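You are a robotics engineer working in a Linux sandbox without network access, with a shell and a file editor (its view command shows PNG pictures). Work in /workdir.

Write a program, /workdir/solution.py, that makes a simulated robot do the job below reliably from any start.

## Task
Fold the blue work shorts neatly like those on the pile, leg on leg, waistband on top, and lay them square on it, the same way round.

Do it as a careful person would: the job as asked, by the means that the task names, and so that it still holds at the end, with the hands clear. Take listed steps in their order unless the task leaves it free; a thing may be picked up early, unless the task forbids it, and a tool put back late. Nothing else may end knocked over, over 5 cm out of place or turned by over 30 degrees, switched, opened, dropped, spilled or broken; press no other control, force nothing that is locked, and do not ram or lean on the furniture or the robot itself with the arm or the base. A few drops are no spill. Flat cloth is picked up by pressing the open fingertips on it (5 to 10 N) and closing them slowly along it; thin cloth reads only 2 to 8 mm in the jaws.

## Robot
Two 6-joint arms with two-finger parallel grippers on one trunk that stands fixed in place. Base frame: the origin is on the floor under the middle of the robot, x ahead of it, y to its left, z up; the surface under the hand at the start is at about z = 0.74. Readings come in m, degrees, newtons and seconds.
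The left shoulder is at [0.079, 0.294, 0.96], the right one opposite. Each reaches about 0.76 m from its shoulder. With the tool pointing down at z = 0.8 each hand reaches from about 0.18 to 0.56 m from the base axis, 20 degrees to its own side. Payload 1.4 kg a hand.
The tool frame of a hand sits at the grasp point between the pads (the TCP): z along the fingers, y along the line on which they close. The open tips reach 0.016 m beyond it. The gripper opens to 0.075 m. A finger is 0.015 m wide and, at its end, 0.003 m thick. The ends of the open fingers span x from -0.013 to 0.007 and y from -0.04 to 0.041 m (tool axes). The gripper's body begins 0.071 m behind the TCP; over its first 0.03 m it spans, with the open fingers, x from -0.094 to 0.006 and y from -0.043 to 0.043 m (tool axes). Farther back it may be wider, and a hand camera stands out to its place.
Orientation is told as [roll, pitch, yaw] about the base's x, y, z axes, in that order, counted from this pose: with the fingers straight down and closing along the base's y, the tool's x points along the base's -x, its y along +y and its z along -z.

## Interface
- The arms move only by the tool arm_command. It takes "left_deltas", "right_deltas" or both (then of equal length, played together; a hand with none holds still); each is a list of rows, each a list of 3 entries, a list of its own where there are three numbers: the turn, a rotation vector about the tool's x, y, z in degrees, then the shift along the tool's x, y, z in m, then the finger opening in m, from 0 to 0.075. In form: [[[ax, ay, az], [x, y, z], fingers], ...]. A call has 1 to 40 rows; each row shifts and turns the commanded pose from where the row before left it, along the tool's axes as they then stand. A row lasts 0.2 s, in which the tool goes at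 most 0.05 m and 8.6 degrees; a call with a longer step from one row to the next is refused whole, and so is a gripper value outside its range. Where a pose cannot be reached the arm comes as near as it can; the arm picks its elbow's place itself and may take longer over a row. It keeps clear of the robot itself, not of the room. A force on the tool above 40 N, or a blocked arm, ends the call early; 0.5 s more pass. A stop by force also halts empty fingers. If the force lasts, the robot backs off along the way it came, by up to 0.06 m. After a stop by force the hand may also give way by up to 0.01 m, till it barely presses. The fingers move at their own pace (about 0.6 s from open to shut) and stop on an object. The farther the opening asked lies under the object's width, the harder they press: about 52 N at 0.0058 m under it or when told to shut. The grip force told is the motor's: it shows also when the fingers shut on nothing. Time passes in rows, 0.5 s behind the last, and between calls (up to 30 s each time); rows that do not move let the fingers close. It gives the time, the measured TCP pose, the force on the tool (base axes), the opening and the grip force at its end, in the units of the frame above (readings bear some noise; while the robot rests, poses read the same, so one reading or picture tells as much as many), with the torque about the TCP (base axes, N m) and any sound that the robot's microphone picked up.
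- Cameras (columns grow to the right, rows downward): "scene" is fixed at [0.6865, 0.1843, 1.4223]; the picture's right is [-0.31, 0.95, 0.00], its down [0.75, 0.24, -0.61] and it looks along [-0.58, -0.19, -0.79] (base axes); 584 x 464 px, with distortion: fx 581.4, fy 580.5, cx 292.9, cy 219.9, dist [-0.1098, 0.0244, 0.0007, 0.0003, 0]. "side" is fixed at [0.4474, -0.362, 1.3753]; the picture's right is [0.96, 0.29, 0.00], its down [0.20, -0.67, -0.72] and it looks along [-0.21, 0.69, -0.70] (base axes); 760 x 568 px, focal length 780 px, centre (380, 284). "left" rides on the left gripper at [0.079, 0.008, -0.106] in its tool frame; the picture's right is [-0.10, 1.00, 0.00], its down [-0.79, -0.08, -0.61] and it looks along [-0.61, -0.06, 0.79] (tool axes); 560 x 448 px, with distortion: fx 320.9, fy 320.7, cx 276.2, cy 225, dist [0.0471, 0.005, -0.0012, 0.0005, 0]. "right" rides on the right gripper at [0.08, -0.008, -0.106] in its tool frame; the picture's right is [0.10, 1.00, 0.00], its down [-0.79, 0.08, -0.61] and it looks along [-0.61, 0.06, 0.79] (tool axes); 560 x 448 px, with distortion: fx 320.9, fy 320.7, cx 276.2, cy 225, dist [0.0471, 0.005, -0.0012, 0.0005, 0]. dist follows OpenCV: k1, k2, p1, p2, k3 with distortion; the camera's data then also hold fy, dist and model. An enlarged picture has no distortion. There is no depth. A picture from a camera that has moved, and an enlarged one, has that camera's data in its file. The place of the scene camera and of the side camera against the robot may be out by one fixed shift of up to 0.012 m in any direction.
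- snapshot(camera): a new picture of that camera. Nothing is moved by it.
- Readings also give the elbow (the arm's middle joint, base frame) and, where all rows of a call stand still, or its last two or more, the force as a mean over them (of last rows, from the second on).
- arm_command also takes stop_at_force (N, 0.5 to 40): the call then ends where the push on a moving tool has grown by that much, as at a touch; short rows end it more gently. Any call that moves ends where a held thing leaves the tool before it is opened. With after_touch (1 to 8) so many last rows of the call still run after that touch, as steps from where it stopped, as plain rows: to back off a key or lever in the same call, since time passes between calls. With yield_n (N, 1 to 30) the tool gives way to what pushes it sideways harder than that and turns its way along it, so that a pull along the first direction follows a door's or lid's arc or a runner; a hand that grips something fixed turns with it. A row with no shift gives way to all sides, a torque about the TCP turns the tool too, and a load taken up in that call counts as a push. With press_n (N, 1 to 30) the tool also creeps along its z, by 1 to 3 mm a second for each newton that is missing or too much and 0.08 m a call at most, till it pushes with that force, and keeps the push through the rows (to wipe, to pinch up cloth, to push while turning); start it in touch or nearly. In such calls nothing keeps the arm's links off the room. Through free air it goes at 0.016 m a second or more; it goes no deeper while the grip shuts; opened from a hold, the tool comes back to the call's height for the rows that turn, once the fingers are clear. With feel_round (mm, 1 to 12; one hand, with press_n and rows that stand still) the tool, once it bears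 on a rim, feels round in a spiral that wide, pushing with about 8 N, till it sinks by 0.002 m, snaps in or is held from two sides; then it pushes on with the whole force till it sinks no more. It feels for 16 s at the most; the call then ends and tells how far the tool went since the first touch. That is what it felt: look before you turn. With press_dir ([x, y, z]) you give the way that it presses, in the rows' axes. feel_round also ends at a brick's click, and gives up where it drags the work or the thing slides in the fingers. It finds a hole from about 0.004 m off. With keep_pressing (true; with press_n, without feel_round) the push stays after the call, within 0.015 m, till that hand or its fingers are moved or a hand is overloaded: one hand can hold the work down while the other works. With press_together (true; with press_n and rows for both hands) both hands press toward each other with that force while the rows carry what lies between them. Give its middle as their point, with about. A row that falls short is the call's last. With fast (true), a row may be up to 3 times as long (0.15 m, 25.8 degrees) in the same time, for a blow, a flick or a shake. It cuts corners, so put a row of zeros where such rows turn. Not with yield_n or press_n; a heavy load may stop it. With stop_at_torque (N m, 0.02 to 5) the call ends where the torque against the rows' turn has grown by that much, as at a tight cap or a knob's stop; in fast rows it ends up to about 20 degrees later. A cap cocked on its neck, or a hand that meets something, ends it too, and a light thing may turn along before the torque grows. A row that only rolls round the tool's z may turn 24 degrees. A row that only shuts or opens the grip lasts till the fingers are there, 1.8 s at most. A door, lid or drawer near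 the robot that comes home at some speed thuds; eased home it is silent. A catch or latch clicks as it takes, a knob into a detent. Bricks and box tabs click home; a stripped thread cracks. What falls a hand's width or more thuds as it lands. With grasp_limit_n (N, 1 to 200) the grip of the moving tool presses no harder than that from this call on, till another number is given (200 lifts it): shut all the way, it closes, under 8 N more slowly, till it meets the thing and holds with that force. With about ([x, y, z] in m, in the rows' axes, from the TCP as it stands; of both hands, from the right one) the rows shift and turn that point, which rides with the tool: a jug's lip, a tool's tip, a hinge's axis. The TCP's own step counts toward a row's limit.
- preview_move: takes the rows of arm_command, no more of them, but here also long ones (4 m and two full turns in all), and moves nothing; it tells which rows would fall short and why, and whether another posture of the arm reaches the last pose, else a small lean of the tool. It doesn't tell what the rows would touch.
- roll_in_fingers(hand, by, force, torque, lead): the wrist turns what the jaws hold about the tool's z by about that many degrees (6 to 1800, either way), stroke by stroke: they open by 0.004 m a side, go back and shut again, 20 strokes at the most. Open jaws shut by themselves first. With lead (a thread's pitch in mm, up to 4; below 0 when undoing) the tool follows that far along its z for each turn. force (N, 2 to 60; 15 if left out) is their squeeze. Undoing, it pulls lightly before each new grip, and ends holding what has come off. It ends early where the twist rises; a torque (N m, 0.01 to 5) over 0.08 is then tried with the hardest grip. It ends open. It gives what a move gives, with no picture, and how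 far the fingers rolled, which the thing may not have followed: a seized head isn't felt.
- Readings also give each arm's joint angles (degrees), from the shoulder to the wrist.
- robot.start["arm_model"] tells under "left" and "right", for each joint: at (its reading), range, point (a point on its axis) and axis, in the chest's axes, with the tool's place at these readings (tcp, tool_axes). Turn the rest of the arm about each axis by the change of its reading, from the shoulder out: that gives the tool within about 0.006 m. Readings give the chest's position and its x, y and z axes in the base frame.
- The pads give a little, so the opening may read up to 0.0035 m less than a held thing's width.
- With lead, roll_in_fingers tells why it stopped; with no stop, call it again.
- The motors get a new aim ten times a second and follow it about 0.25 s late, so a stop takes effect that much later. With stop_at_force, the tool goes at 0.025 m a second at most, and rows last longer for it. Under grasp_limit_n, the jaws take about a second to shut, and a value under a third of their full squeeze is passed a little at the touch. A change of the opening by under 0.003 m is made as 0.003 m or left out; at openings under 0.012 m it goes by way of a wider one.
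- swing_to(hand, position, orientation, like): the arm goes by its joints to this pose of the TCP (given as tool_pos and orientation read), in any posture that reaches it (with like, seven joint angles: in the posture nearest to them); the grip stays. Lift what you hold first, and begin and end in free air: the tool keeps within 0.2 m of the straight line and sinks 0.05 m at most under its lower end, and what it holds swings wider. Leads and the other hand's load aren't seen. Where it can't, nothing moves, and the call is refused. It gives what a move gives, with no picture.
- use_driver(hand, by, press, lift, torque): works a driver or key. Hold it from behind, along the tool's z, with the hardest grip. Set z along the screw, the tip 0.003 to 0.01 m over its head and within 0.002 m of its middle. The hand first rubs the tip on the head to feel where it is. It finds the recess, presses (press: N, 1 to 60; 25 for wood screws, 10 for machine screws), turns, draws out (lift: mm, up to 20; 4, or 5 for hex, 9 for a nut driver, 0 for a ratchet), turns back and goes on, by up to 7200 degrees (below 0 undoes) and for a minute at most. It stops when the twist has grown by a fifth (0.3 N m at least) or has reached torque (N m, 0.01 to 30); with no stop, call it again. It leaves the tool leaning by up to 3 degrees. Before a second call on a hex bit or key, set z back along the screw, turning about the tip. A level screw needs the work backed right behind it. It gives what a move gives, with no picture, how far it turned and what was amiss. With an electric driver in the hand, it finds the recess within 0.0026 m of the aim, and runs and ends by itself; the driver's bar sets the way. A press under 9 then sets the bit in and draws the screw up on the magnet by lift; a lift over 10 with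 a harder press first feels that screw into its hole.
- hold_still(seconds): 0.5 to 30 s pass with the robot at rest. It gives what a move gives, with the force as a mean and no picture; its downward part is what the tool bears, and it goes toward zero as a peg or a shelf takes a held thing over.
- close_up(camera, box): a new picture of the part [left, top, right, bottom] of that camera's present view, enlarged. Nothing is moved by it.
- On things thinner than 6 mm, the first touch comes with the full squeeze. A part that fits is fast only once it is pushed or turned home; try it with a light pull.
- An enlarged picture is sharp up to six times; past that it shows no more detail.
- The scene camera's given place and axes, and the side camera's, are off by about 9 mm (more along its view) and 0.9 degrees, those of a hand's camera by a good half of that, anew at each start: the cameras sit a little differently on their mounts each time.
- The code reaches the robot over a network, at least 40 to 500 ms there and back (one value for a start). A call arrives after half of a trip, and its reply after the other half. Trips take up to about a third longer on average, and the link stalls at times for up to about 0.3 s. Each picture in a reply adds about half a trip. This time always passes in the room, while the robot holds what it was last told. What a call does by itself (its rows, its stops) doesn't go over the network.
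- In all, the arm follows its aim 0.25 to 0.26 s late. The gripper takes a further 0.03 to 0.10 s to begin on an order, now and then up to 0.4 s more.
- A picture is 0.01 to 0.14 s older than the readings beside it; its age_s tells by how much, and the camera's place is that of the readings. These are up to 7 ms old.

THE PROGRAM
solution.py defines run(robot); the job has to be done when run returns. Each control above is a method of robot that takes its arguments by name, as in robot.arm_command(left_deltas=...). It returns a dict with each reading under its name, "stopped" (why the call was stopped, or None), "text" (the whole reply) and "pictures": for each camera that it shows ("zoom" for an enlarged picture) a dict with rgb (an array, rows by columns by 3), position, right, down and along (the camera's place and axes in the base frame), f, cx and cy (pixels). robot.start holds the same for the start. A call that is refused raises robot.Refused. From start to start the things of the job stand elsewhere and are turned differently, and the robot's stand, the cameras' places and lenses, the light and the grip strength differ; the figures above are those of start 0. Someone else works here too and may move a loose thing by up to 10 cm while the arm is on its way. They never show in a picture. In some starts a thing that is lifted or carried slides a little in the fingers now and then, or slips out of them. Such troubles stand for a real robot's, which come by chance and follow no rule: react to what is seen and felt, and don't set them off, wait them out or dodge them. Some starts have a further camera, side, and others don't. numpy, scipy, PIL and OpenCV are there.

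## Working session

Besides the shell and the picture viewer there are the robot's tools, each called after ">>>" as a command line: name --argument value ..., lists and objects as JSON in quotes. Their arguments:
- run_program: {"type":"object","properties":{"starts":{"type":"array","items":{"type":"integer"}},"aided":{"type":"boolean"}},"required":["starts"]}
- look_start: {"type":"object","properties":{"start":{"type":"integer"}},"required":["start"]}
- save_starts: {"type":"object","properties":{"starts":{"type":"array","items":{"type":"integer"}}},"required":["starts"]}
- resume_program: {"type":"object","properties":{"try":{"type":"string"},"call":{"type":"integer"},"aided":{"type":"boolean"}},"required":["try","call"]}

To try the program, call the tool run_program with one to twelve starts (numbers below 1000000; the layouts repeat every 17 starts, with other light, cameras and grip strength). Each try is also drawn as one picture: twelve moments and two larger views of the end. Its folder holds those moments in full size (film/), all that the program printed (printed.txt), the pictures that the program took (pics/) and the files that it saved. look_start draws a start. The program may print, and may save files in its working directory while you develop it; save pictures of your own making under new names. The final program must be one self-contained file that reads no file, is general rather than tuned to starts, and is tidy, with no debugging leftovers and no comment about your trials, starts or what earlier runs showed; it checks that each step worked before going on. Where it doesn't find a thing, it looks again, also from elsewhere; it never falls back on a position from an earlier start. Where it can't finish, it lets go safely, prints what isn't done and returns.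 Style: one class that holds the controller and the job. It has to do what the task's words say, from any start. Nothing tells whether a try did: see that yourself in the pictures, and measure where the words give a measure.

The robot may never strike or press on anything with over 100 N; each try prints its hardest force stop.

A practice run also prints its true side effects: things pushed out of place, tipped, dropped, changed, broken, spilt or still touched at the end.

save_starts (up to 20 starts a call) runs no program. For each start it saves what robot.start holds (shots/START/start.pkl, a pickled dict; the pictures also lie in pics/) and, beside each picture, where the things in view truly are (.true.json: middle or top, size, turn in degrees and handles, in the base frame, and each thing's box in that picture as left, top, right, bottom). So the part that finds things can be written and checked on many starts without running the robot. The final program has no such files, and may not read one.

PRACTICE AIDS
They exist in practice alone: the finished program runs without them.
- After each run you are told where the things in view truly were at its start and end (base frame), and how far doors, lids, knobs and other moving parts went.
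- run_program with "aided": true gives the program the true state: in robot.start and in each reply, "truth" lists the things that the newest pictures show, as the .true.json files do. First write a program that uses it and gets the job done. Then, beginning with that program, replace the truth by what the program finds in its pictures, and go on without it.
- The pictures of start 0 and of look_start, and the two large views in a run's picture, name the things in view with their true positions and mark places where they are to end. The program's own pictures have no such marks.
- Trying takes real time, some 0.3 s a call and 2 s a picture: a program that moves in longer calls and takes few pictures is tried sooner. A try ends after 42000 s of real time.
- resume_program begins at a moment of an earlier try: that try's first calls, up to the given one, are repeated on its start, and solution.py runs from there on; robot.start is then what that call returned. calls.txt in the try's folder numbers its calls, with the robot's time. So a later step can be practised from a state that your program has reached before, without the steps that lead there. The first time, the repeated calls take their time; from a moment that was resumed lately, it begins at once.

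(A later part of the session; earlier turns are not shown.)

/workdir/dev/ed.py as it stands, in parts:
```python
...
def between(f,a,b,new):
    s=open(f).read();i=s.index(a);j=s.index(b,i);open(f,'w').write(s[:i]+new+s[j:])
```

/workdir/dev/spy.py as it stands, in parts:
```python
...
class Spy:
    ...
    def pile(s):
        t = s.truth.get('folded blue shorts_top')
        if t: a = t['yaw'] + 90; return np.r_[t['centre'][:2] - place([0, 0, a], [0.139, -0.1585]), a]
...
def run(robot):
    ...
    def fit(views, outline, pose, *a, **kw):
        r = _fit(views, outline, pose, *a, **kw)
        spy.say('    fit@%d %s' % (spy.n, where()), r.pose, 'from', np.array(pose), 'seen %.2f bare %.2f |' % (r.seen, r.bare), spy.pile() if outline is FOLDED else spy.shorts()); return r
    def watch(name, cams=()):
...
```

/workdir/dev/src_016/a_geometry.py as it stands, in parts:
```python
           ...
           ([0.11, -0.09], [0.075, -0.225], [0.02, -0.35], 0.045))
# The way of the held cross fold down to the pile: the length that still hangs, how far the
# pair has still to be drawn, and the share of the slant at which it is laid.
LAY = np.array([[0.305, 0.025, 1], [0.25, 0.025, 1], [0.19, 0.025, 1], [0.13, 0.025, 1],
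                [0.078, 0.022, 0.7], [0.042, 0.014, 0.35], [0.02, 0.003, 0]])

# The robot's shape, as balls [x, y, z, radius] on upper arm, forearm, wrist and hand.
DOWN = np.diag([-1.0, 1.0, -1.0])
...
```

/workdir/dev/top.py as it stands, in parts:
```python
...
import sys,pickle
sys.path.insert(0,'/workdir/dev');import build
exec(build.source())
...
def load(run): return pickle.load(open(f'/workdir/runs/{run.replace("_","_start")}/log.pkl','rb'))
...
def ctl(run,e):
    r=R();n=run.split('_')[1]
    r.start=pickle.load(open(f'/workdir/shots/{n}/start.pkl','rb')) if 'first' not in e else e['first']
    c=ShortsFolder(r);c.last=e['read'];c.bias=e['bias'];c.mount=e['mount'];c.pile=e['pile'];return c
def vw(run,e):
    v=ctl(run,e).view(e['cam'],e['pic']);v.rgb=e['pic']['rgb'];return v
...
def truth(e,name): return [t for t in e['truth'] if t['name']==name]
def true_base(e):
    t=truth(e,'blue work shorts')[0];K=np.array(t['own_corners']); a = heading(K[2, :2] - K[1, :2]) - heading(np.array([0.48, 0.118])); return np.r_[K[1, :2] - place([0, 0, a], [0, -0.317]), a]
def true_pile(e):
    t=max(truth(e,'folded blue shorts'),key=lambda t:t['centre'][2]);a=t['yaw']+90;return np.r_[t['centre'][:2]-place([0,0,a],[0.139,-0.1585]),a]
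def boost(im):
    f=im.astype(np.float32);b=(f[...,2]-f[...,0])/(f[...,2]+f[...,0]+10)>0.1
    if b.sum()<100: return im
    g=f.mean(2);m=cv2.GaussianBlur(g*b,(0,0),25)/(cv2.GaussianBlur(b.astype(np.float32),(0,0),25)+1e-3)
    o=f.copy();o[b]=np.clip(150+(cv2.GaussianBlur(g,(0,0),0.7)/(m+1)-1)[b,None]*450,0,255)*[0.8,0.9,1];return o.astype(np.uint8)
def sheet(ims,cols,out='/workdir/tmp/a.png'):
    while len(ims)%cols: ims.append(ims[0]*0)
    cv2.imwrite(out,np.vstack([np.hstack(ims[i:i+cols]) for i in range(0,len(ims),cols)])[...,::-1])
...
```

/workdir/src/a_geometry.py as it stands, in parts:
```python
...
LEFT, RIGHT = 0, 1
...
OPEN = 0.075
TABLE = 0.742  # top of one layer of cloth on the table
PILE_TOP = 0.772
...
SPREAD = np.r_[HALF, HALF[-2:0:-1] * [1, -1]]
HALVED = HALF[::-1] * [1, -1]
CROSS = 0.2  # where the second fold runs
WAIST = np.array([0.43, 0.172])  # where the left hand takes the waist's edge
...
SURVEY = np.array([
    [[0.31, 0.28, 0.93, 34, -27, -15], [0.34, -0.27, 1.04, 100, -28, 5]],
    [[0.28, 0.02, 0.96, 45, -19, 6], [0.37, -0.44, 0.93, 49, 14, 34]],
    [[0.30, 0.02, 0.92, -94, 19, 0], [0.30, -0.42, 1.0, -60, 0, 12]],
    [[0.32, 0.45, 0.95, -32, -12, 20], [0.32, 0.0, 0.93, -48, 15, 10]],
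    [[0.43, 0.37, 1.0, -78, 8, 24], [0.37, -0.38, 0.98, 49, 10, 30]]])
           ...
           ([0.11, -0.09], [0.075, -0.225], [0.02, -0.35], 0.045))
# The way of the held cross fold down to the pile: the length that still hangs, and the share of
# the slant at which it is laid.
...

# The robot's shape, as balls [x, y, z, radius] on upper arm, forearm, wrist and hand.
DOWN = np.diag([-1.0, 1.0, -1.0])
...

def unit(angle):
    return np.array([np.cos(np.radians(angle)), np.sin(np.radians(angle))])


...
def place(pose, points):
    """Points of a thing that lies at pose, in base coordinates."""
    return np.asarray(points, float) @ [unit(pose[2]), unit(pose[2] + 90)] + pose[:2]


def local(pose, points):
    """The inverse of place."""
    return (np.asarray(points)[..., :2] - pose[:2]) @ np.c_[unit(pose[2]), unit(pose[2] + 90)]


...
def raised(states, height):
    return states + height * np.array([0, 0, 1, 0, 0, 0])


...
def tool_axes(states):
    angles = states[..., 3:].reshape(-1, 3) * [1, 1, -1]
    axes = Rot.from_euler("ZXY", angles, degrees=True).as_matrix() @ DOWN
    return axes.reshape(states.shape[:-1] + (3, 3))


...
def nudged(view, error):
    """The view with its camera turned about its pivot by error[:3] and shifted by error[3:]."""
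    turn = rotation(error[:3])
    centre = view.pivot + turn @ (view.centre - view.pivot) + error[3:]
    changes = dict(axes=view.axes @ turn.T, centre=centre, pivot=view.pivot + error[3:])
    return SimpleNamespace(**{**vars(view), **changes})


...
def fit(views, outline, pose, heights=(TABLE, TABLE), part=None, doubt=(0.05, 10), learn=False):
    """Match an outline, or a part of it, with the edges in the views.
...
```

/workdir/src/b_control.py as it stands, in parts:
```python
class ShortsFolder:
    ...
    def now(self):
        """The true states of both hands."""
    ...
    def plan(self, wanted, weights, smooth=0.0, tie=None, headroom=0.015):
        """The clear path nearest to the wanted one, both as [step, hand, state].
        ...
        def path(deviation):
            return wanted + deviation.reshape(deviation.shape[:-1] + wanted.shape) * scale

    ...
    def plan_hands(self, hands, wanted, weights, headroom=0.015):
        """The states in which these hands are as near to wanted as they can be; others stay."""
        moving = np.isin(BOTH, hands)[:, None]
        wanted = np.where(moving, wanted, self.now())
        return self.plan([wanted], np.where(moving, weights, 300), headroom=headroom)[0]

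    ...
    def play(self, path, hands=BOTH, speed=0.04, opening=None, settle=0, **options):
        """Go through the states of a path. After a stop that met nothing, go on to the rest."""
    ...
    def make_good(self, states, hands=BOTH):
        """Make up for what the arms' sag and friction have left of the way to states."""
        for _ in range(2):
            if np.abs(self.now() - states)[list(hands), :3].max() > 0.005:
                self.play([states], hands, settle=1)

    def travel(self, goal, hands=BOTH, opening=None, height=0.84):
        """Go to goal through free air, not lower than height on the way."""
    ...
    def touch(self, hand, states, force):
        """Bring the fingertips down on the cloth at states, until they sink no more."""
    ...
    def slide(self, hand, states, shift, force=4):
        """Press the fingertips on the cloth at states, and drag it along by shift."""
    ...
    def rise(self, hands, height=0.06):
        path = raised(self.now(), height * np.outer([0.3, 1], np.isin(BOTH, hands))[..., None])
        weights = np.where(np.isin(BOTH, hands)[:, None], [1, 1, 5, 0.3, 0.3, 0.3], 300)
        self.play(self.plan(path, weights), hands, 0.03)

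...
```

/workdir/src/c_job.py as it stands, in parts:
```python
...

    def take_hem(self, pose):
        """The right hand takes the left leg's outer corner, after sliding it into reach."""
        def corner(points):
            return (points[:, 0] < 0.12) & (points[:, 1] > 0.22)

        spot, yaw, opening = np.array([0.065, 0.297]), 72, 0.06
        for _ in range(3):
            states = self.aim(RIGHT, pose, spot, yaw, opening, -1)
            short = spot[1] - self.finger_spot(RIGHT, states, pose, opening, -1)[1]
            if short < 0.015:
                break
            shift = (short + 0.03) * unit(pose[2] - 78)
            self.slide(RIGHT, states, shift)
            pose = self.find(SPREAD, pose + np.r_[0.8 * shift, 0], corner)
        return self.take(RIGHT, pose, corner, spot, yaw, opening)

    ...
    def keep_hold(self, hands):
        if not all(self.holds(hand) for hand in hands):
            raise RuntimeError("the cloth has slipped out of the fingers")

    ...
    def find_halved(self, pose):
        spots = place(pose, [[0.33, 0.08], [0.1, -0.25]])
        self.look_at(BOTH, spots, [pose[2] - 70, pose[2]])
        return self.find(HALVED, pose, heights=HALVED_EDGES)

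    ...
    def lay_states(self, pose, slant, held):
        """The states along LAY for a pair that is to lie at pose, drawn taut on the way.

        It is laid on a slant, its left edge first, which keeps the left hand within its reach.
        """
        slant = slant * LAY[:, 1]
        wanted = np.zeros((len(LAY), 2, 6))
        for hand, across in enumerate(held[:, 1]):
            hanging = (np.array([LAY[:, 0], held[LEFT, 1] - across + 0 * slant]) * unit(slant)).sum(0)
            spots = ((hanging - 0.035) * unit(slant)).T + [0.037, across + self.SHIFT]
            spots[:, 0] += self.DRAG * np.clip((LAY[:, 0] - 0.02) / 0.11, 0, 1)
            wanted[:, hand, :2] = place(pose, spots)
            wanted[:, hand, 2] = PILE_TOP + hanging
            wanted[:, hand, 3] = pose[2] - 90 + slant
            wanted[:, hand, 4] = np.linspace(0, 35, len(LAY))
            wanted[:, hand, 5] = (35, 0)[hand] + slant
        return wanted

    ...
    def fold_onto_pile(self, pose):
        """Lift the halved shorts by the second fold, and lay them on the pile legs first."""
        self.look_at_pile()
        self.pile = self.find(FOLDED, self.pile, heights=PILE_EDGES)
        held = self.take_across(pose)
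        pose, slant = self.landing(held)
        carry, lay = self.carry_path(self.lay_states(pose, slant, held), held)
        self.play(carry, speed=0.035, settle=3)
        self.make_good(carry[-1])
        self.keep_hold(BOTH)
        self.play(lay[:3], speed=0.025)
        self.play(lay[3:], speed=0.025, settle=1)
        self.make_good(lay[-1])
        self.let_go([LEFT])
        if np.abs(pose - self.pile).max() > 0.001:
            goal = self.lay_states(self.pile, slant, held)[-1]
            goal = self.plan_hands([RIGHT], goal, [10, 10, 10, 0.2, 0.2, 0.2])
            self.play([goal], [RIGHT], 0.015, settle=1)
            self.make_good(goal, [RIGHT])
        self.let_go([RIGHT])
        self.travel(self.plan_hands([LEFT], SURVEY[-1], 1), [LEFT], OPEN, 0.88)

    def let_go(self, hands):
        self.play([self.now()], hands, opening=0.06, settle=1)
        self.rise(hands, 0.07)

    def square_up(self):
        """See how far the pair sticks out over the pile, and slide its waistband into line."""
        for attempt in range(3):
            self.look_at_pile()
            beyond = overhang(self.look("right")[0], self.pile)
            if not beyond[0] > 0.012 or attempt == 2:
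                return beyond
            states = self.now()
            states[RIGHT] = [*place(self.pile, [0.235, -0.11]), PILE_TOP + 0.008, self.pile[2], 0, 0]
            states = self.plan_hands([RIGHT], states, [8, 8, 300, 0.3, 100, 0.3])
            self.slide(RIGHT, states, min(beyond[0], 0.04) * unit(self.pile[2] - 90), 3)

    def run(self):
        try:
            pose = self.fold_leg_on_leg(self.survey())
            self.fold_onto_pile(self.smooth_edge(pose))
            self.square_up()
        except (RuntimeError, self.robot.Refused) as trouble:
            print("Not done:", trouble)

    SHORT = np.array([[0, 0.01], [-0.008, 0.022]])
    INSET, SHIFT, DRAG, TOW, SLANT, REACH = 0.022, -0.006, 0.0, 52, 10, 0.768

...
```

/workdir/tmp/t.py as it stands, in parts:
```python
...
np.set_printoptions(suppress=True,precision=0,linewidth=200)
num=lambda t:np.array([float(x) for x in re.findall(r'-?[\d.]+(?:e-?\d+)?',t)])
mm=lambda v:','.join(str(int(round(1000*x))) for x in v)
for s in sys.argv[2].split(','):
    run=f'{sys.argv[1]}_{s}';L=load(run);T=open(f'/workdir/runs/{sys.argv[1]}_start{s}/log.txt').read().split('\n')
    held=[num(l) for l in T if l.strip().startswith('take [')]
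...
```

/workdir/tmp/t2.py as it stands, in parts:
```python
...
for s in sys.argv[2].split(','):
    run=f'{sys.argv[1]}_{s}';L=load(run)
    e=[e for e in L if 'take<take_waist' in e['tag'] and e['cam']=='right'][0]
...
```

```bash
cd /workdir; cat > tmp/t3.py <<'E'
import sys,re;sys.path.insert(0,'/workdir/dev')
from top import *
np.set_printoptions(suppress=True,precision=0,linewidth=200)
num=lambda t:np.array([float(x) for x in re.findall(r'-?[\d.]+(?:e-?\d+)?',t)])
mm=lambda v:','.join(str(int(round(1000*x))) for x in v)
ims=[]
for s,eff in zip(sys.argv[2].split(','),[17,19,30,22,30,35,31,41,49,37,38,61]):
    run=f'{sys.argv[1]}_{s}';L=load(run);T=open(f'/workdir/runs/{sys.argv[1]}_start{s}/log.txt').read().split('\n')
    e=[e for e in L if 'take<take_hem' in e['tag'] and e['cam']=='right'][-1];v=vw(run,e)
    i=[i for i,l in enumerate(T) if l.strip().startswith('take [')][0];l=[l for l in T[:i] if 'touch<take' in l][-1];S=num(l.split('|')[1])[:6]
    p=num([l for l in T[:i] if 'fit@' in l][-1].split('take_hem')[1].split('from')[0])
    low=S[2]-0.01*np.sin(np.radians(S[5]));dz=TABLE-low
    part=lambda points:(points[:, 0] < 0.12) & (points[:, 1] > 0.22)
    f=S[:2]-0.03*unit(S[3]+90)
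    out=[]
    for d in(0,dz):
        r=fit([nudged(v,np.r_[0,0,0,0,0,d])],SPREAD,p,part=part,doubt=(0.02,3));out.append(mm(local(r.pose,f))+' seen %.2f'%r.seen)
    k=np.array(truth(e,'blue work shorts')[0]['own_corners'][0])
    print(s,'eff',eff,'dz %.0f'%(1000*dz),'held',mm(local(p,f)),'own',*out,'yaw rel %.0f lean %.0f'%(S[3]-p[2],S[5]),'finger-true corner',mm(local(np.r_[k[:2],p[2]],f)+[0,.317]))
    im=e['pic']['rgb'][60:360,130:430].copy();cv2.putText(im,s,(4,14),0,0.5,(255,0,255),1,cv2.LINE_AA);ims.append(im)
sheet(ims,4)
E
OMP_NUM_THREADS=1 python3 tmp/t3.py 017 8,5,4,1,13,0,6,2,11,12,9,16
```

```text
8 eff 17 dz -4 held 74,297 own 72,294 seen 0.53 72,300 seen 0.51 yaw rel 69 lean 36 finger-true corner 73,301
5 eff 19 dz -3 held 81,292 own 80,287 seen 0.60 80,291 seen 0.60 yaw rel 52 lean 28 finger-true corner 82,293
4 eff 30 dz -10 held 64,296 own 63,291 seen 0.96 62,299 seen 0.93 yaw rel 73 lean 12 finger-true corner 66,307
1 eff 22 dz -8 held 72,293 own 72,288 seen 0.82 72,294 seen 0.78 yaw rel 71 lean 10 finger-true corner 67,293
13 eff 30 dz -5 held 78,293 own 79,289 seen 0.24 78,293 seen 0.24 yaw rel 70 lean 9 finger-true corner 70,290
0 eff 35 dz -8 held 89,287 own 89,287 seen 0.15 88,287 seen 0.18 yaw rel 63 lean 27 finger-true corner 88,290
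6 eff 31 dz -3 held 60,290 own 64,287 seen 0.36 64,291 seen 0.36 yaw rel 55 lean 36 finger-true corner 65,298
2 eff 41 dz -9 held 73,297 own 71,284 seen 0.89 70,299 seen 0.91 yaw rel 76 lean 34 finger-true corner 75,307
11 eff 49 dz -12 held 93,298 own 93,284 seen 0.98 89,301 seen 0.95 yaw rel 78 lean 36 finger-true corner 92,314
12 eff 37 dz -11 held 64,298 own 65,299 seen 0.42 65,299 seen 0.44 yaw rel 72 lean 25 finger-true corner 62,290
9 eff 38 dz -7 held 63,297 own 62,292 seen 0.73 62,301 seen 0.69 yaw rel 72 lean 32 finger-true corner 61,302
16 eff 61 dz -8 held 85,295 own 86,286 seen 0.91 83,296 seen 0.91 yaw rel 83 lean 31 finger-true corner 83,305
```

```bash
cd /workdir; cat > dev/towdat.py <<'E'
import sys,re;sys.path.insert(0,'/workdir/dev')
from top import *
np.set_printoptions(suppress=True,precision=0,linewidth=200)
num=lambda t:np.array([float(x) for x in re.findall(r'-?[\d.]+(?:e-?\d+)?',t)])
mm=lambda v:','.join(str(int(round(1000*x))) for x in v)
ims=[]
for s in sys.argv[2].split(','):
    run=f'{sys.argv[1]}_{s}';L=load(run);p=true_pile(L[-1]);T=open(f'/workdir/runs/{sys.argv[1]}_start{s}/log.txt').read().split('\n')
    l=num([l for l in T if 'landing (' in l][0]);land=l[:3];pile=l[4:7]
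    print(s,'pile err',mm(local(p,pile)),'%.1f'%(pile[2]-p[2]),'landing',mm(local(pile,land)),'slant',l[3])
    n0=[e for e in L if 'take_across' in e['tag']][-1]['n'];E=[e for e in L if e['cam']=='scene' and e['n']>n0]
    for e,ref in((E[1],land),(E[2],pile)):
        S=ctl(run,e).now();t=truth(e,'blue work shorts')[0];f=lambda k:mm(np.r_[local(ref,k),k[2]-0.772]);K=np.array(t['own_corners'])
        C=sorted([local(ref,k) for k in t['corners']],key=lambda k:k[0])[:2]
        print('  L',f(S[0]),'R',f(S[1]),'neck',f(t['neck']),'waist',*map(f,K[2:]),'hems',*map(f,K[:2]),'near',*map(mm,C),'top',t['top_z'])
E
OMP_NUM_THREADS=1 python3 dev/towdat.py 017 4,13,1,12,11,2,0,16
```

```text
4 pile err 0,6 -1.4 landing 92,132 slant 36.0
  L 22,-40,18 R 23,-274,21 neck 260,-21,-26 waist 245,-215,-28 269,-188,-11 hems 152,-307,1 183,-322,3 near 15,-10 29,-301 top 0.81
  L 113,94,82 R 26,-266,22 neck 254,25,11 waist 287,-160,3 273,-159,25 hems 195,-270,1 211,-288,1 near -9,-5 33,-285 top 0.811
13 pile err 4,6 -1.7 landing 38,103 slant 28.0
  L 22,-39,21 R 25,-272,21 neck 266,-30,-30 waist 265,-218,-22 277,-194,14 hems 115,-328,2 165,-338,2 near 14,-304 29,-12 top 0.814
  L 58,64,87 R 22,-271,20 neck 229,30,4 waist 263,-163,3 253,-150,28 hems 144,-280,2 194,-286,2 near -32,-6 21,-293 top 0.816
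1 pile err 1,-3 -1.2 landing 87,96 slant 26.0
  L 22,-38,16 R 25,-272,23 neck 243,-2,-27 waist 238,-192,-28 251,-170,-6 hems 149,-311,2 178,-315,-1 near 16,-286 20,-2 top 0.814
  L 106,61,81 R 22,-273,23 neck 257,14,22 waist 274,-163,4 254,-162,31 hems 188,-277,1 202,-292,1 near 3,11 10,-265 top 0.813
12 pile err 2,-4 -2.1 landing 31,40 slant 20.0
  L 26,-39,25 R 24,-267,20 neck 270,5,-7 waist 285,-177,-29 280,-184,12 hems 128,-328,2 163,-323,4 near 28,-12 30,-309 top 0.819
  L 54,6,89 R 20,-268,20 neck 279,4,27 waist 291,-172,1 268,-181,28 hems 159,-293,2 184,-297,2 near 11,5 14,-283 top 0.812
11 pile err 2,10 -1.0 landing 0,0 slant 24.0
  L 24,-44,26 R 22,-274,21 neck 258,-22,18 waist 232,-215,3 265,-195,24 hems 105,-333,-18 161,-328,3 near 0,-310 13,-25 top 0.817
  L 15,-24,69 R 22,-273,20 neck 260,-21,11 waist 232,-215,3 265,-196,23 hems 105,-333,-18 161,-328,3 near -4,-21 0,-310 top 0.815
2 pile err 3,8 -1.7 landing 0,0 slant 20.0
  L 27,-43,24 R 24,-273,21 neck 272,1,22 waist 290,-178,6 273,-185,31 hems 149,-327,-2 171,-330,4 near 21,-13 22,-312 top 0.82
  L 14,-33,80 R 24,-273,21 neck 272,1,21 waist 290,-178,5 273,-185,31 hems 149,-327,-3 171,-330,4 near 4,-17 21,-312 top 0.811
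0 pile err 1,5 -2.0 landing 0,0 slant 10.0
  L 26,-41,22 R 22,-272,20 neck 282,-12,24 waist 294,-187,2 273,-193,28 hems 163,-318,-4 200,-319,7 near 20,-297 27,-18 top 0.812
  L 22,-38,80 R 22,-272,20 neck 282,-12,23 waist 294,-187,2 272,-193,28 hems 163,-319,-4 200,-319,7 near 12,-26 20,-297 top 0.807
16 pile err 1,10 -1.4 landing 0,0 slant 10.0
  L 33,-42,28 R 23,-272,18 neck 259,-11,20 waist 271,-177,2 273,-204,22 hems 135,-328,-30 186,-317,2 near 15,-327 21,-29 top 0.818
  L 28,-24,83 R 23,-272,18 neck 259,-11,19 waist 271,-177,2 273,-205,22 hems 135,-329,-30 186,-317,2 near 14,-327 22,-20 top 0.818
```

```bash
cd /workdir; grep -v "^#.*survey" runs/017_start6/log.txt | sed 's/ t=[0-9]* w=[0-9]*//;s/  */ /g;s/ top.*//;s/ F\[[^]]*\]//g;s/<fold_leg_on_leg//' | awk '/find_halved/{exit} {print}' | cut -c1-230 | grep -v "^#.*\(slide\|rise\|touch<slide\)"; cat > tmp/t2.py <<'E'
import sys,re;sys.path.insert(0,'/workdir/dev')
from top import *
run='017_6';L=load(run);ims=[]
for e in L:
    if e['cam'] in('scene','side') and 'survey' not in e['tag'] and e['n']<90:
        im=cv2.resize(boost(e['pic']['rgb']),(400,310));cv2.putText(im,'%d %s'%(e['n'],e['tag']),(4,14),0,0.45,(255,0,255),1,cv2.LINE_AA);ims.append((e['cam'],im))
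print(len(ims))
sheet([i for c,i in ims if c=='scene'][:12],4)
E
OMP_NUM_THREADS=1 python3 tmp/t2.py
```

```text
variant {}
 fit@17 survey<run [0.295 0.092 0.052] from [0.272 0.081 0. ] seen 1.00 bare 0.00 | true base [0.294 0.09 0.113] corners [0.001 0.317] [0.48 0.194] neck [ 0.481 -0.001]
 fit@17 find_pile<survey [ 0.286 -0.26 -0.873] from [ 0.305 -0.231 -5. ] seen 0.96 bare 0.03 | [ 0.287 -0.263 0. ]
 joints [[0.0, -1.0, -0.1, -7.2, 0.7, -4.0], [0.2, -0.0, -0.3, 0.0, -0.3, -0.5]] mount [[8.8, -2.5, 0.2], [1.8, 1.1, -2.5]]
#24 draw_near | r [ 0.369 -0.384 0.981] [48. 10. 29.] w0.0751 
 fit@28 find<draw_near [0.255 0.079 6.074] from [0.249 0.092 0.052] seen 0.77 bare 0.03 | true base [0.258 0.078 6.09 ] corners [0.013 0.329] [0.478 0.169] neck [ 0.468 -0.008]
 fit@38 find<take_hem [ 0.332 0.016 21.728] from [0.279 0.003 6.074] seen 0.45 bare 0.00 | true base [0.258 0.078 6.09 ] corners [-0.018 0.226] [0.467 0.186] neck [ 0.47 -0.009]
#39 take<take_hem | r [0.249 0.307 0.797] [78. -0. 35.] w0.0598 
 fit@43 take<take_hem [ 0.335 0.016 21.698] from [ 0.332 0.016 21.728] seen 0.56 bare 0.00 | true base [0.258 0.078 6.09 ] corners [-0.018 0.226] [0.467 0.186] neck [ 0.47 -0.009]
#44 touch<take | r [0.252 0.307 0.753] [77. 0. 35.] w0.0598 
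#45 touch<take | r [0.254 0.314 0.751] [77. -0. 36.] w0.0598 
#46 gather<take | r [0.275 0.318 0.751] [78. 2. 38.] w0.0024 
 take [0.06 0.29] 
#48 take_waist | r [0.298 0.278 0.791] [76. -0. 53.] w0.0024 
#50 take<take_waist | l [0.66 0.316 0.787] [-9. -1. 33.] w0.0449 
 fit@54 take<take_waist [0.249 0.062 5.171] from [0.255 0.079 6.074] seen 0.86 bare 0.70 | true base [0.258 0.078 6.09 ] corners [0.035 0.171] [0.467 0.186] neck [ 0.47 -0.009]
 fit@59 find<take [0.251 0.066 5.827] from [0.255 0.079 6.074] seen 0.90 bare 0.00 | true base [0.258 0.078 6.09 ] corners [0.035 0.171] [0.467 0.186] neck [ 0.47 -0.009]
#60 take<take_waist | l [0.654 0.301 0.787] [-11. -1. 33.] w0.0449 
 fit@64 take<take_waist [0.25 0.057 7.494] from [0.251 0.066 5.827] seen 1.00 bare 0.03 | true base [0.258 0.078 6.09 ] corners [0.035 0.171] [0.467 0.186] neck [ 0.47 -0.009]
#65 touch<take | l [0.661 0.305 0.754] [-12. 0. 34.] w0.0449 
#66 touch<take | l [0.662 0.306 0.748] [-12. 0. 35.] w0.0449 
#67 touch<take | l [0.664 0.304 0.747] [-13. 0. 35.] w0.0449 
#68 gather<take | l [0.667 0.288 0.746] [-13. 1. 37.] w0.0034 
 take [0.435 0.17 ] 
#69 fold_leg_on_leg<run | l [0.574 0.353 0.831] [-15. -5. 40.] w0.0034 | r [0.211 0.265 0.918] [77. -2. 59.] w0.0024 
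 fit@74 find_base [ 0.221 0.068 20.08 ] from [ 0.23 0.069 19.2 ] seen 0.93 bare 0.00 | true base [ 0.225 0.071 19.163] corners [0.024 0.172] [0.463 0.168] neck [ 0.475 -0.001]
#75 fold_leg_on_leg<run | l [0.647 0.147 0.851] [-4. 9. 47.] w0.0034 | r [ 0.315 -0.017 0.925] [44. 16. 27.] w0.0024 
 fit@80 find_base [ 0.219 0.07 19.696] from [ 0.221 0.068 20.08 ] seen 0.62 bare 0.00 | true base [ 0.225 0.071 19.163] corners [ 0.023 -0.108] [ 0.46 -0.045] neck [ 0.476 -0.003]
#81 fold_leg_on_leg<run | l [0.671 0.064 0.748] [-14. 5. 47.] w0.0034 | r [ 0.371 -0.157 0.76 ] [22. 30. 7.] w0.0024 
#82 fold_leg_on_leg<run | l [0.688 0.073 0.763] [-13. 7. 51.] w0.0496 | r [ 0.347 -0.166 0.76 ] [19. 30. -0.] w0.0496 
21
```

View /workdir/tmp/a.png

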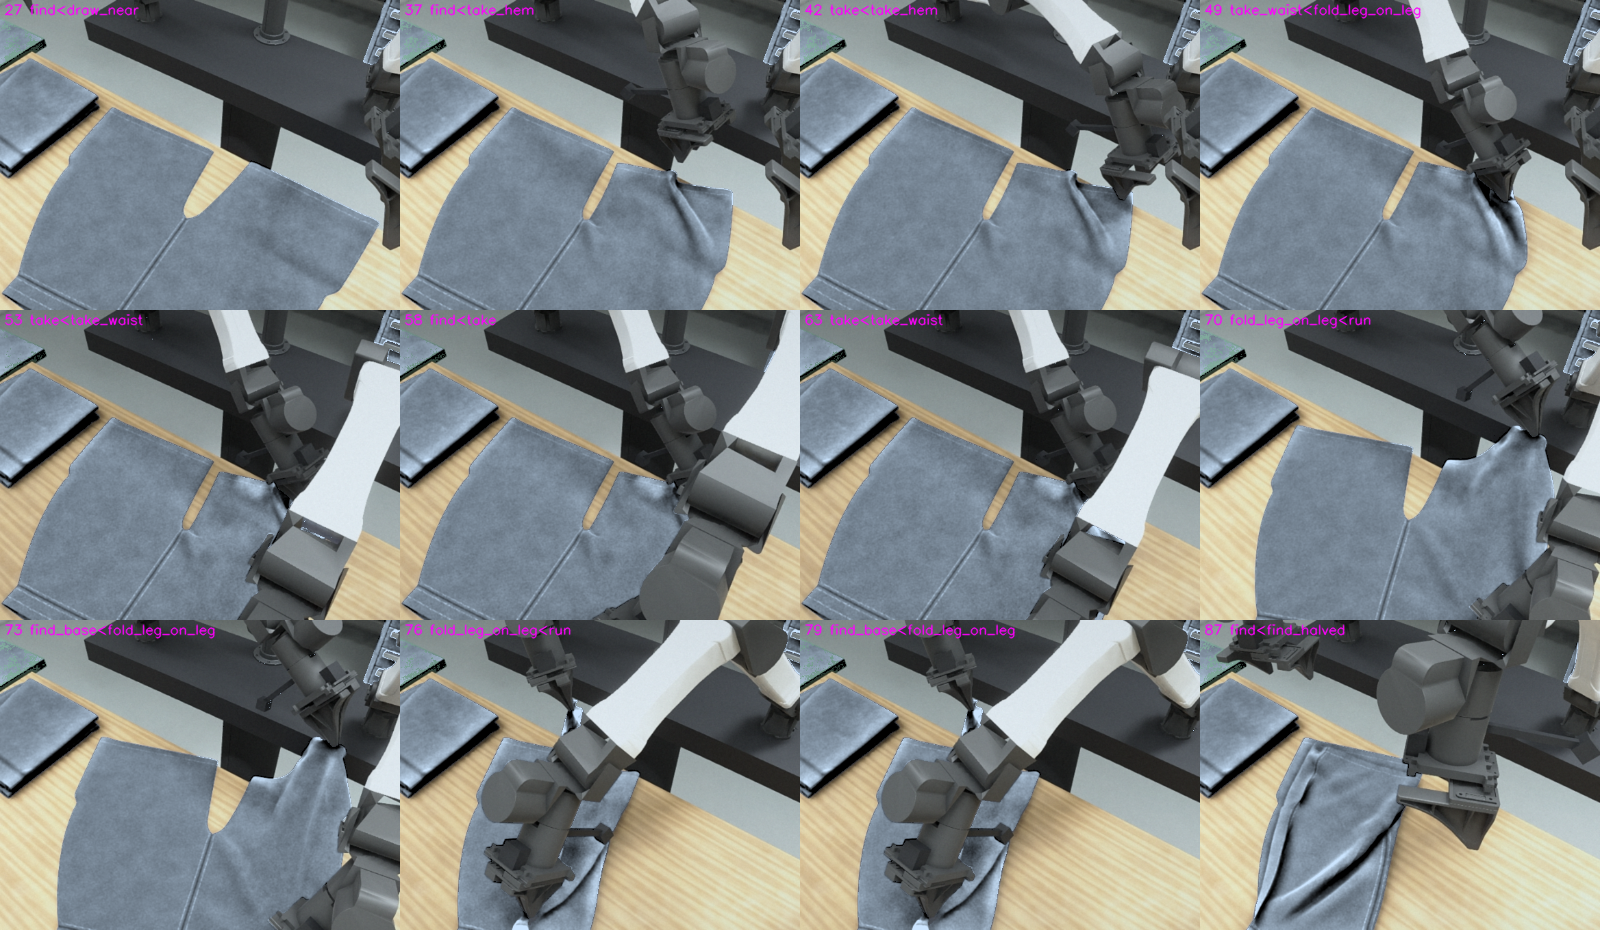

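```bash
cd /workdir; for s in 6 9 16 0 4; do echo == $s; grep "^#.* fold_leg_on_leg<run\|!" runs/017_start$s/log.txt | sed 's/ w=[0-9]*//;s/  */ /g;s/fold_leg_on_leg<run//' | cut -c1-220; done; sed -n '/^81/,/^83/p' runs/017_start6/calls.txt | cut -c1-200
```

```text
== 6
#69  t=86 | l [0.574 0.353 0.831] [-15. -5. 40.] F[-0. -1. -3.] w0.0034 | r [0.211 0.265 0.918] [77. -2. 59.] F[ 1. 5. -1.] w0.0024 
#75  t=91 | l [0.647 0.147 0.851] [-4. 9. 47.] F[-8. 2. 1.] w0.0034 | r [ 0.315 -0.017 0.925] [44. 16. 27.] F[2. 1. 0.] w0.0024 
#81  t=95 | l [0.671 0.064 0.748] [-14. 5. 47.] F[ 6. -10. -4.] w0.0034 | r [ 0.371 -0.157 0.76 ] [22. 30. 7.] F[2. 3. 2.] w0.0024 
#82  t=96 | l [0.688 0.073 0.763] [-13. 7. 51.] F[ 8. -4. -3.] w0.0496 | r [ 0.347 -0.166 0.76 ] [19. 30. -0.] F[-4. -0. 2.] w0.0496 
== 9
#48  t=79 | l [0.599 0.267 0.834] [-20. -4. 40.] F[ 5. 0. -1.] w0.0047 | r [0.231 0.274 0.923] [103. -3. 65.] F[ 4. 5. -2.] w0.0047 
#54  t=86 | l [0.647 0.06 0.857] [-8. 12. 42.] F[-7. 3. -1.] w0.0043 | r [ 0.287 -0.04 0.927] [49. 16. 25.] F[ 4. 2. -1.] w0.0047 
#60  t=92 | l [ 0.658 -0.026 0.758] [-16. 10. 49.] F[-3. 0. 2.] w0.0047 | r [ 0.311 -0.197 0.763] [11. 31. 3.] F[1. 2. 2.] w0.0047 
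#61  t=94 | l [ 0.663 -0.024 0.761] [-16. 11. 50.] F[-7. 5. 2.] w0.0502 | r [ 0.302 -0.199 0.763] [ 9. 31. 0.] F[1. 0. 1.] w0.0502 
== 16
#38  t=60 | l [0.567 0.268 0.836] [-21. -5. 38.] F[ 5. -0. -1.] w0.0029 | r [0.222 0.229 0.918] [86. -2. 48.] F[ 1. 1. -1.] w0.0036 
#44  t=66 | l [0.626 0.056 0.852] [-9. 10. 44.] F[-6. 3. 0.] w0.0029 | r [ 0.302 -0.073 0.928] [45. 17. 20.] F[1. 2. 0.] w0.0036 
#50  t=71 | l [ 0.648 -0.038 0.76 ] [-12. 5. 49.] F[-8. 2. 3.] w0.0029 | r [ 0.337 -0.225 0.761] [16. 31. 5.] F[1. 2. 2.] w0.0036 
#51  t=73 | l [ 0.649 -0.039 0.763] [-12. 5. 49.] F[-7. 3. 2.] w0.0500 | r [ 0.33 -0.228 0.761] [14. 31. 2.] F[ 0. -0. 2.] w0.0500 
== 0
 ! right hand out of reach, approached as far as the arm can: row 21 (row 21: the arm would meet the robot's body; short by 0.028 m and 0.0 degrees)
#49  t=64 | l [0.595 0.27 0.834] [-21. -3. 45.] F[ 4. -0. -1.] w0.0046 | r [0.262 0.275 0.913] [90. 5. 59.] F[ 2. 4. -1.] w0.0046 
#55  t=68 | l [0.62 0.051 0.855] [-12. 13. 47.] F[-6. 3. -0.] w0.0046 | r [ 0.277 -0.018 0.92 ] [41. 18. 25.] F[ 3. 3. -0.] w0.0046 
#61  t=72 | l [ 0.628 -0.039 0.758] [-14. 16. 48.] F[-10. 6. 4.] w0.0046 | r [ 0.284 -0.162 0.761] [ 7. 31. 1.] F[-0. 0. 3.] w0.0048 
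#62  t=74 | l [ 0.627 -0.039 0.758] [-14. 16. 48.] F[ 4. -4. -2.] w0.0497 | r [ 0.278 -0.165 0.76 ] [ 5. 31. -1.] F[-1. 0. 0.] w0.0495 
== 4
#37  t=58 | l [0.545 0.269 0.839] [-21. -4. 35.] F[ 4. 0. -2.] w0.0029 | r [0.189 0.199 0.932] [70. -0. 33.] F[-1. -5. -3.] w0.0045 
#43  t=63 | l [0.622 0.066 0.852] [-5. 7. 43.] F[-6. 4. -0.] w0.0029 | r [ 0.296 -0.106 0.924] [41. 17. 15.] F[2. 1. 1.] w0.0045 
#49  t=68 | l [ 0.657 -0.014 0.759] [-5. -2. 49.] F[-9. 3. 4.] w0.0029 | r [ 0.347 -0.249 0.758] [21. 30. 1.] F[-1. 2. 2.] w0.0045 
#50  t=74 | l [ 0.662 -0.011 0.758] [-5. -2. 50.] F[-1. 0. 0.] w0.0502 | r [ 0.34 -0.252 0.759] [20. 30. -1.] F[-1. 1. 1.] w0.0502 
81 95.1 s arm_command
82 96.5 s arm_command
83 97.9 s arm_command
```

```bash
cd /workdir; cat > tmp/t2.py <<'E'
import sys,re;sys.path.insert(0,'/workdir/dev')
from top import *
num=lambda t:np.array([float(x) for x in re.findall(r'-?[\d.]+(?:e-?\d+)?',t)])
ims=[]
for s in sys.argv[2].split(','):
    run=f'{sys.argv[1]}_{s}';L=load(run);T=open(f'/workdir/runs/{sys.argv[1]}_start{s}/log.txt').read().split('\n')
    E=[e for e in L if 'find_base' in e['tag'] and e['cam']=='left'];out=[]
    for e in E[-2:]:
        S=ctl(run,e).now();K=np.array(truth(e,'blue work shorts')[0]['own_corners']);out.append(np.round(1000*(K[3]-S[0,:3])@tool_axes(S[0])).astype(int));out.append(int(1000*np.linalg.norm(S[0,:3]-S[1,:3])))
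    H=[num(l) for l in T if l.strip().startswith('take [')]
    print(s,H[1],int(1000*np.linalg.norm(H[0]-H[1])),*out)
    im=boost(E[-1]['pic']['rgb'][100:400,130:430].copy());cv2.putText(im,s,(4,14),0,0.5,(255,0,255),1,cv2.LINE_AA);ims.append(im)
    e=[e for e in L if 'find_base' in e['tag'] and e['cam']=='right'][-2]
    ims.append(boost(e['pic']['rgb'][100:400,130:430].copy()))
sheet(ims[::2]+ims[1::2],5)
E
OMP_NUM_THREADS=1 python3 tmp/t2.py 017 6,9,16,0,4
```

```text
6 [0.435 0.17 ] 393 [ 1 32 20] 383 [-22  37  13] 376
9 [0.433 0.17 ] 391 [-23  18   7] 378 [-21  19   7] 380
16 [0.432 0.17 ] 368 [-30  22   5] 357 [-27  20   6] 355
0 [0.434 0.171] 364 [-14  11   8] 342 [-15  12   7] 356
4 [0.429 0.172] 384 [-32  23   0] 374 [-31  19   1] 374
```

View /workdir/tmp/a.png

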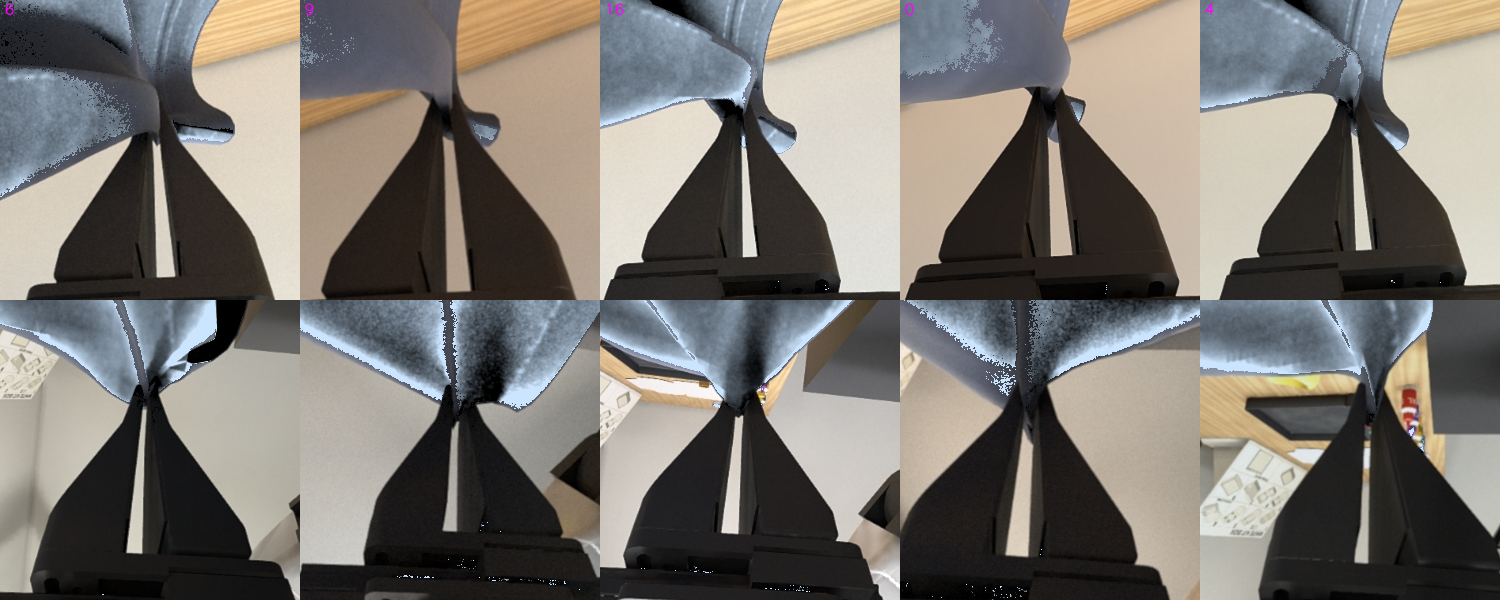

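```bash
cd /workdir; cp -r src dev/src_017; for t in "take<take_hem" "take<take_waist" "take_across" "find_base" "find<take_hem" "find<fold_onto" "find<draw"; do echo -n "$t: "; grep -h "fit@[0-9]* $t" runs/01[567]_start*/log.txt | sed 's/.*seen \([0-9.]*\) bare \([0-9.]*\).*/\1\/\2/' | sort | awk '{a[NR]=$0} END{print NR, a[1],a[2],a[3],a[4],a[5], "med", a[int(NR/2)]}'; echo -n "   bare: "; grep -h "fit@[0-9]* $t" runs/017_start*/log.txt | sed 's/.*bare \([0-9.]*\).*/\1/' | sort -r | head -5 | tr '\n' ' '; echo; done; grep -h '!' runs/017_start*/log.txt | cut -c1-170 | sort | uniq -c | sort -rn | head; grep -h -B1 '    !' runs/017_start*/log.txt | grep '^#' | awk '{print $2}' | sort | uniq -c; grep -h "^#" runs/017_start*/log.txt | grep -v "w0\.[0-9]* *$" | sed 's/.*w0\.[0-9]* //' | sort | uniq -c
```

```text
take<take_hem: 33 0.56/0.00 0.71/0.02 0.71/0.05 0.73/0.00 0.84/0.00 med 1.00/0.00
   bare: 0.04 0.04 0.04 0.02 0.02 
take<take_waist: 38 0.21/0.04 0.25/0.02 0.26/0.02 0.28/0.00 0.29/0.01 med 0.71/0.02
   bare: 0.70 0.03 0.02 0.02 0.01 
take_across: 30 0.45/0.02 0.47/0.01 0.47/0.05 0.52/0.01 0.52/0.01 med 0.67/0.02
   bare: 0.02 0.02 0.01 0.01 0.01 
find_base: 64 0.03/0.16 0.04/0.00 0.19/0.00 0.19/0.04 0.24/0.00 med 0.62/0.00
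   bare: 0.04 0.02 0.02 0.01 0.01 
find<take_hem: 13 0.45/0.00 0.89/0.09 0.96/0.00 1.00/0.00 1.00/0.00 med 1.00/0.02
   bare: 0.02 0.02 0.02 0.02 0.00 
find<fold_onto: 49 0.44/0.14 0.45/0.14 0.63/0.14 0.63/0.14 0.63/0.16 med 0.87/0.01
   bare: 0.08 0.05 0.03 0.02 0.02 
find<draw: 11 0.77/0.03 0.86/0.01 0.86/0.01 0.89/0.01 0.90/0.00 med 0.90/0.00
   bare: 0.03 0.01 
      2     ! right hand out of reach, approached as far as the arm can: row 21 (row 21: the arm would meet the robot's body; short by 0.028 m and 0.0 degrees)
      1     ! left hand out of reach, approached as far as the arm can: row 1 (row 1: the arm can't take that pose from this posture; short by 0.0 m and 3.0 degrees)
      1 let_go<fold_onto_pile
      2 slide<take_hem
      1 stopped in row 11 (left hand): the held thing left the tool; the commanded pose is now the measured one
      1 stopped in row 11 (right hand): the held thing left the tool; the commanded pose is now the measured one
      1 stopped in row 12 (right hand): the held thing left the tool; the commanded pose is now the measured one
      1 stopped in row 9 (left hand): the held thing left the tool; the commanded pose is now the measured one
      1 stopped in row 9 (right hand): the held thing left the tool; the commanded pose is now the measured one
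```

```bash
cd /workdir; grep -l "meet the robot" runs/01[567]_start*/log.txt; for f in $(grep -l "meet the robot" runs/017_start*/log.txt); do grep -B2 -A7 "meet the robot" $f | sed 's/ t=[0-9]* w=[0-9]*//;s/  */ /g' | cut -c1-170; done; grep -h "fit@[0-9]* take<take_waist" runs/017_start*/log.txt | sed 's/.*seen \([0-9.]*\) .*/\1/' | sort | tr '\n' ' '; sed -n '/def take(/,/def draw_near/p' src/c_job.py
```

```text
runs/015_start4/log.txt
runs/015_start7/log.txt
runs/016_start0/log.txt
runs/016_start4/log.txt
runs/016_start5/log.txt
runs/017_start0/log.txt
runs/017_start5/log.txt
 joints [[0.5, 0.3, -0.0, -0.2, 1.6, 1.7], [-0.3, 0.0, 0.0, 1.7, 0.6, -3.7]] mount [[-0.3, -1.0, -0.6], [-3.8, 7.0, 2.6]]
#18 slide<take_hem | r [0.242 0.308 0.802] [82. 0. 35.] F[-1. -9. 1.] w0.0400 
 ! right hand out of reach, approached as far as the arm can: row 21 (row 21: the arm would meet the robot's body; short by 0.028 m and 0.0 degrees)
#19 slide<take_hem | r [0.246 0.318 0.773] [82. -0. 36.] F[-2. -8. 1.] w0.0400 
#20 touch<slide | r [0.247 0.321 0.758] [82. -0. 36.] F[1. 2. 8.] w0.0400 
#21 touch<slide | r [0.248 0.321 0.758] [82. 0. 36.] F[-0. 2. 6.] w0.0400 
#22 slide<take_hem | r [0.271 0.237 0.756] [82. -0. 41.] F[1. 7. 6.] w0.0400 
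#23 slide<take_hem | r [0.269 0.212 0.755] [82. -0. 35.] F[2. 5. 4.] w0.0400 
#24 rise<slide | r [0.266 0.202 0.859] [82. 0. 30.] F[ 0. -1. -2.] w0.0400 
 fit@28 find<take_hem [ 0.281 -0.024 18.613] from [ 0.21 0.009 -0.287] seen 1.00 bare 0.02 | true base [0.194 0.089 0.281] corners [-0.013 0.184] [0.467 0.196] neck [ 0.4
 joints [[0.6, 0.2, -0.1, 2.2, 1.2, 0.9], [0.2, 0.1, -0.3, -0.9, 1.4, 3.0]] mount [[10.1, 1.2, -5.5], [1.8, 2.0, -8.4]]
#18 slide<take_hem | r [0.235 0.301 0.803] [71. 0. 35.] F[ -3. -12. 1.] w0.0400 
 ! right hand out of reach, approached as far as the arm can: row 21 (row 21: the arm would meet the robot's body; short by 0.028 m and 0.0 degrees)
#19 slide<take_hem | r [0.237 0.307 0.772] [71. 0. 35.] F[-1. -4. 2.] w0.0400 
#20 touch<slide | r [0.239 0.312 0.754] [71. 0. 36.] F[2. 2. 4.] w0.0400 
#21 touch<slide | r [0.24 0.314 0.752] [71. 0. 36.] F[-3. -8. 5.] w0.0400 
#22 slide<take_hem | r [0.271 0.226 0.75 ] [72. 0. 42.] F[-0. 7. 6.] w0.0400 
#23 slide<take_hem | r [0.263 0.199 0.75 ] [71. -0. 35.] F[-1. 0. 5.] w0.0400 
#24 rise<slide | r [0.261 0.187 0.852] [71. -0. 29.] F[-1. -2. -2.] w0.0400 
 fit@28 find<take_hem [ 0.304 -0.03 22.647] from [ 0.213 -0.002 -0.145] seen 1.00 bare 0.02 | true base [0.194 0.089 0.113] corners [-0.014 0.173] [0.469 0.196] neck [0.4
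0.26 0.29 0.33 0.50 0.56 0.71 0.71 0.78 0.84 0.86 0.91 0.93 1.00     def take(self, hand, pose, part, spot, yaw, opening):
        """Pinch up the spread shorts with the right finger at spot; gives the spot it holds."""
        for attempt in range(4):
            states = self.aim(hand, pose, spot, yaw, opening, -1)
            states[hand, 2] += 0.05
            self.travel(states, [hand], opening, 0.83)
            found = fit(self.look(), SPREAD, pose, part=part, doubt=(0.01, 2))
            if found.bare < 0.15:
                self.touch(hand, self.aim(hand, found.pose, spot, yaw, opening, -1), 7 + attempt)
                held = self.finger_spot(hand, self.now(), found.pose, opening, -1)
                if self.gather(hand, 7 + attempt, -1):
                    return held
                self.play([self.now()], [hand], opening=opening)
                opening = min(opening + 0.01, OPEN)
            self.rise([hand], 0.12)
            pose = self.find(SPREAD, pose, part)
        raise RuntimeError("the " + HANDS[hand] + " hand gets no hold of the shorts")

    def draw_near(self, pose):
```

```bash
cd /workdir; cat > tmp/e.py <<'E'
import sys;sys.path.insert(0,'dev');from ed import *
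sub(G,"CROSS = 0.2  #","CROSS = 0.21  #")
between(G,'# The way of the held cross fold','# The robot\'s shape','''# The way of the held cross fold down to the pile: the length that still hangs, how far the
# pair has still to be drawn, and the share of the slant at which it is laid.
LAY = np.array([[0.295, 0.07, 1], [0.245, 0.07, 1], [0.19, 0.07, 1], [0.13, 0.07, 1],
                [0.078, 0.064, 0.7], [0.042, 0.06, 0.35], [0.02, 0.057, 0]])

''')
sub(G,'''def unit(angle):''','''class Slipped(RuntimeError):
    """The cloth has left a hand."""


def unit(angle):''')
sub(J,"slant = slant * LAY[:, 1]","slant = slant * LAY[:, 2]")
between(J,"            spots = ((hanging - 0.035)","            wanted[:, hand, :2] = place(pose, spots)","""            spots = ((hanging - 0.045) * unit(slant)).T + np.outer(LAY[:, 1], [1, 0])
            spots[:, 1] += across + self.SHIFT
""")
sub(J,'raise RuntimeError("the cloth has slipped out of the fingers")','raise Slipped("the cloth has slipped out of the fingers")')
sub(J,"[[0.33, 0.08], [0.1, -0.25]]","[[0.33, 0.08], [0.05, -0.25]]")
sub(J,'''        self.let_go([LEFT])
        if np.abs(pose - self.pile).max() > 0.001:
            goal = self.lay_states(self.pile, slant, held)[-1]
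            goal = self.plan_hands([RIGHT], goal, [10, 10, 10, 0.2, 0.2, 0.2])
            self.play([goal], [RIGHT], 0.015, settle=1)
            self.make_good(goal, [RIGHT])
        self.let_go([RIGHT])
        self.travel(self.plan_hands([LEFT], SURVEY[-1], 1), [LEFT], OPEN, 0.88)
''','''        self.let_go([LEFT])
        if local(self.pile, pose)[1] > 0.001:
            self.tow(local(self.pile, pose))
        pinch = self.now()
        self.let_go([RIGHT])
        self.travel(self.plan_hands([LEFT], SURVEY[-1], 1), [LEFT], OPEN, 0.88)
        self.pat(pinch[RIGHT, :2])

    def tow(self, offset):
        """The right hand draws the pair the rest of the way; the cloth trails it a little."""
        across = offset[1] + min(0.015, 0.4 * offset[1])
        shifts = -np.array([[0, self.LATERAL * across], [offset[0], across]])
        path = np.array([self.now()] * 2)
        path[:, RIGHT, :2] += place([0, 0, self.pile[2]], shifts)
        path = self.plan(path, [[300] * 6, [10, 10, 10, 0.2, 0.2, 0.2]])
        self.play(path, [RIGHT], 0.015, settle=1)
        self.make_good(path[-1], [RIGHT])
        self.keep_hold([RIGHT])

    def over_pile(self, spot, yaw):
        """The states in which the right fingertips are on the pair at spot."""
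        wanted = [*spot, PILE_TOP + 0.012, self.pile[2] + yaw, 0, 0]
        return self.plan_hands([RIGHT], wanted, [8, 8, 300, 0.3, 100, 0.3])

    def pat(self, spot):
        """Press down what a pinch has left standing."""
        states = self.over_pile(spot, -90)
        self.travel(raised(states, 0.04), [RIGHT], 0.015)
        self.touch(RIGHT, states, 6)
        self.rise([RIGHT], 0.08)
''')
between(J,"            if not beyond[0] > 0.012","    def run(self):",'''            if not beyond[0] > 0.014 or attempt == 2:
                return beyond
            states = self.over_pile(place(self.pile, [0.235, -0.11]), 0)
            self.slide(RIGHT, states, min(beyond[0], 0.04) * unit(self.pile[2] - 90), 3)

''')
sub(J,"[-0.008, 0.022]]","[-0.008, 0.028]]")
sub(J,"INSET, SHIFT, DRAG, TOW, SLANT, REACH = 0.022, -0.006, 0.0, 52, 10, 0.768","INSET, SHIFT, TOW, SLANT, REACH, LATERAL = 0.022, -0.004, 46, 8, 0.772, 0")
E
python3 tmp/e.py; python3 - <<'E'
for n in range(100,135): print(n,n%17,end='; ')
E
```

```text
100 15; 101 16; 102 0; 103 1; 104 2; 105 3; 106 4; 107 5; 108 6; 109 7; 110 8; 111 9; 112 10; 113 11; 114 12; 115 13; 116 14; 117 15; 118 16; 119 0; 120 1; 121 2; 122 3; 123 4; 124 5; 125 6; 126 7; 127 8; 128 9; 129 10; 130 11; 131 12; 132 13; 133 14; 134 15; 
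```

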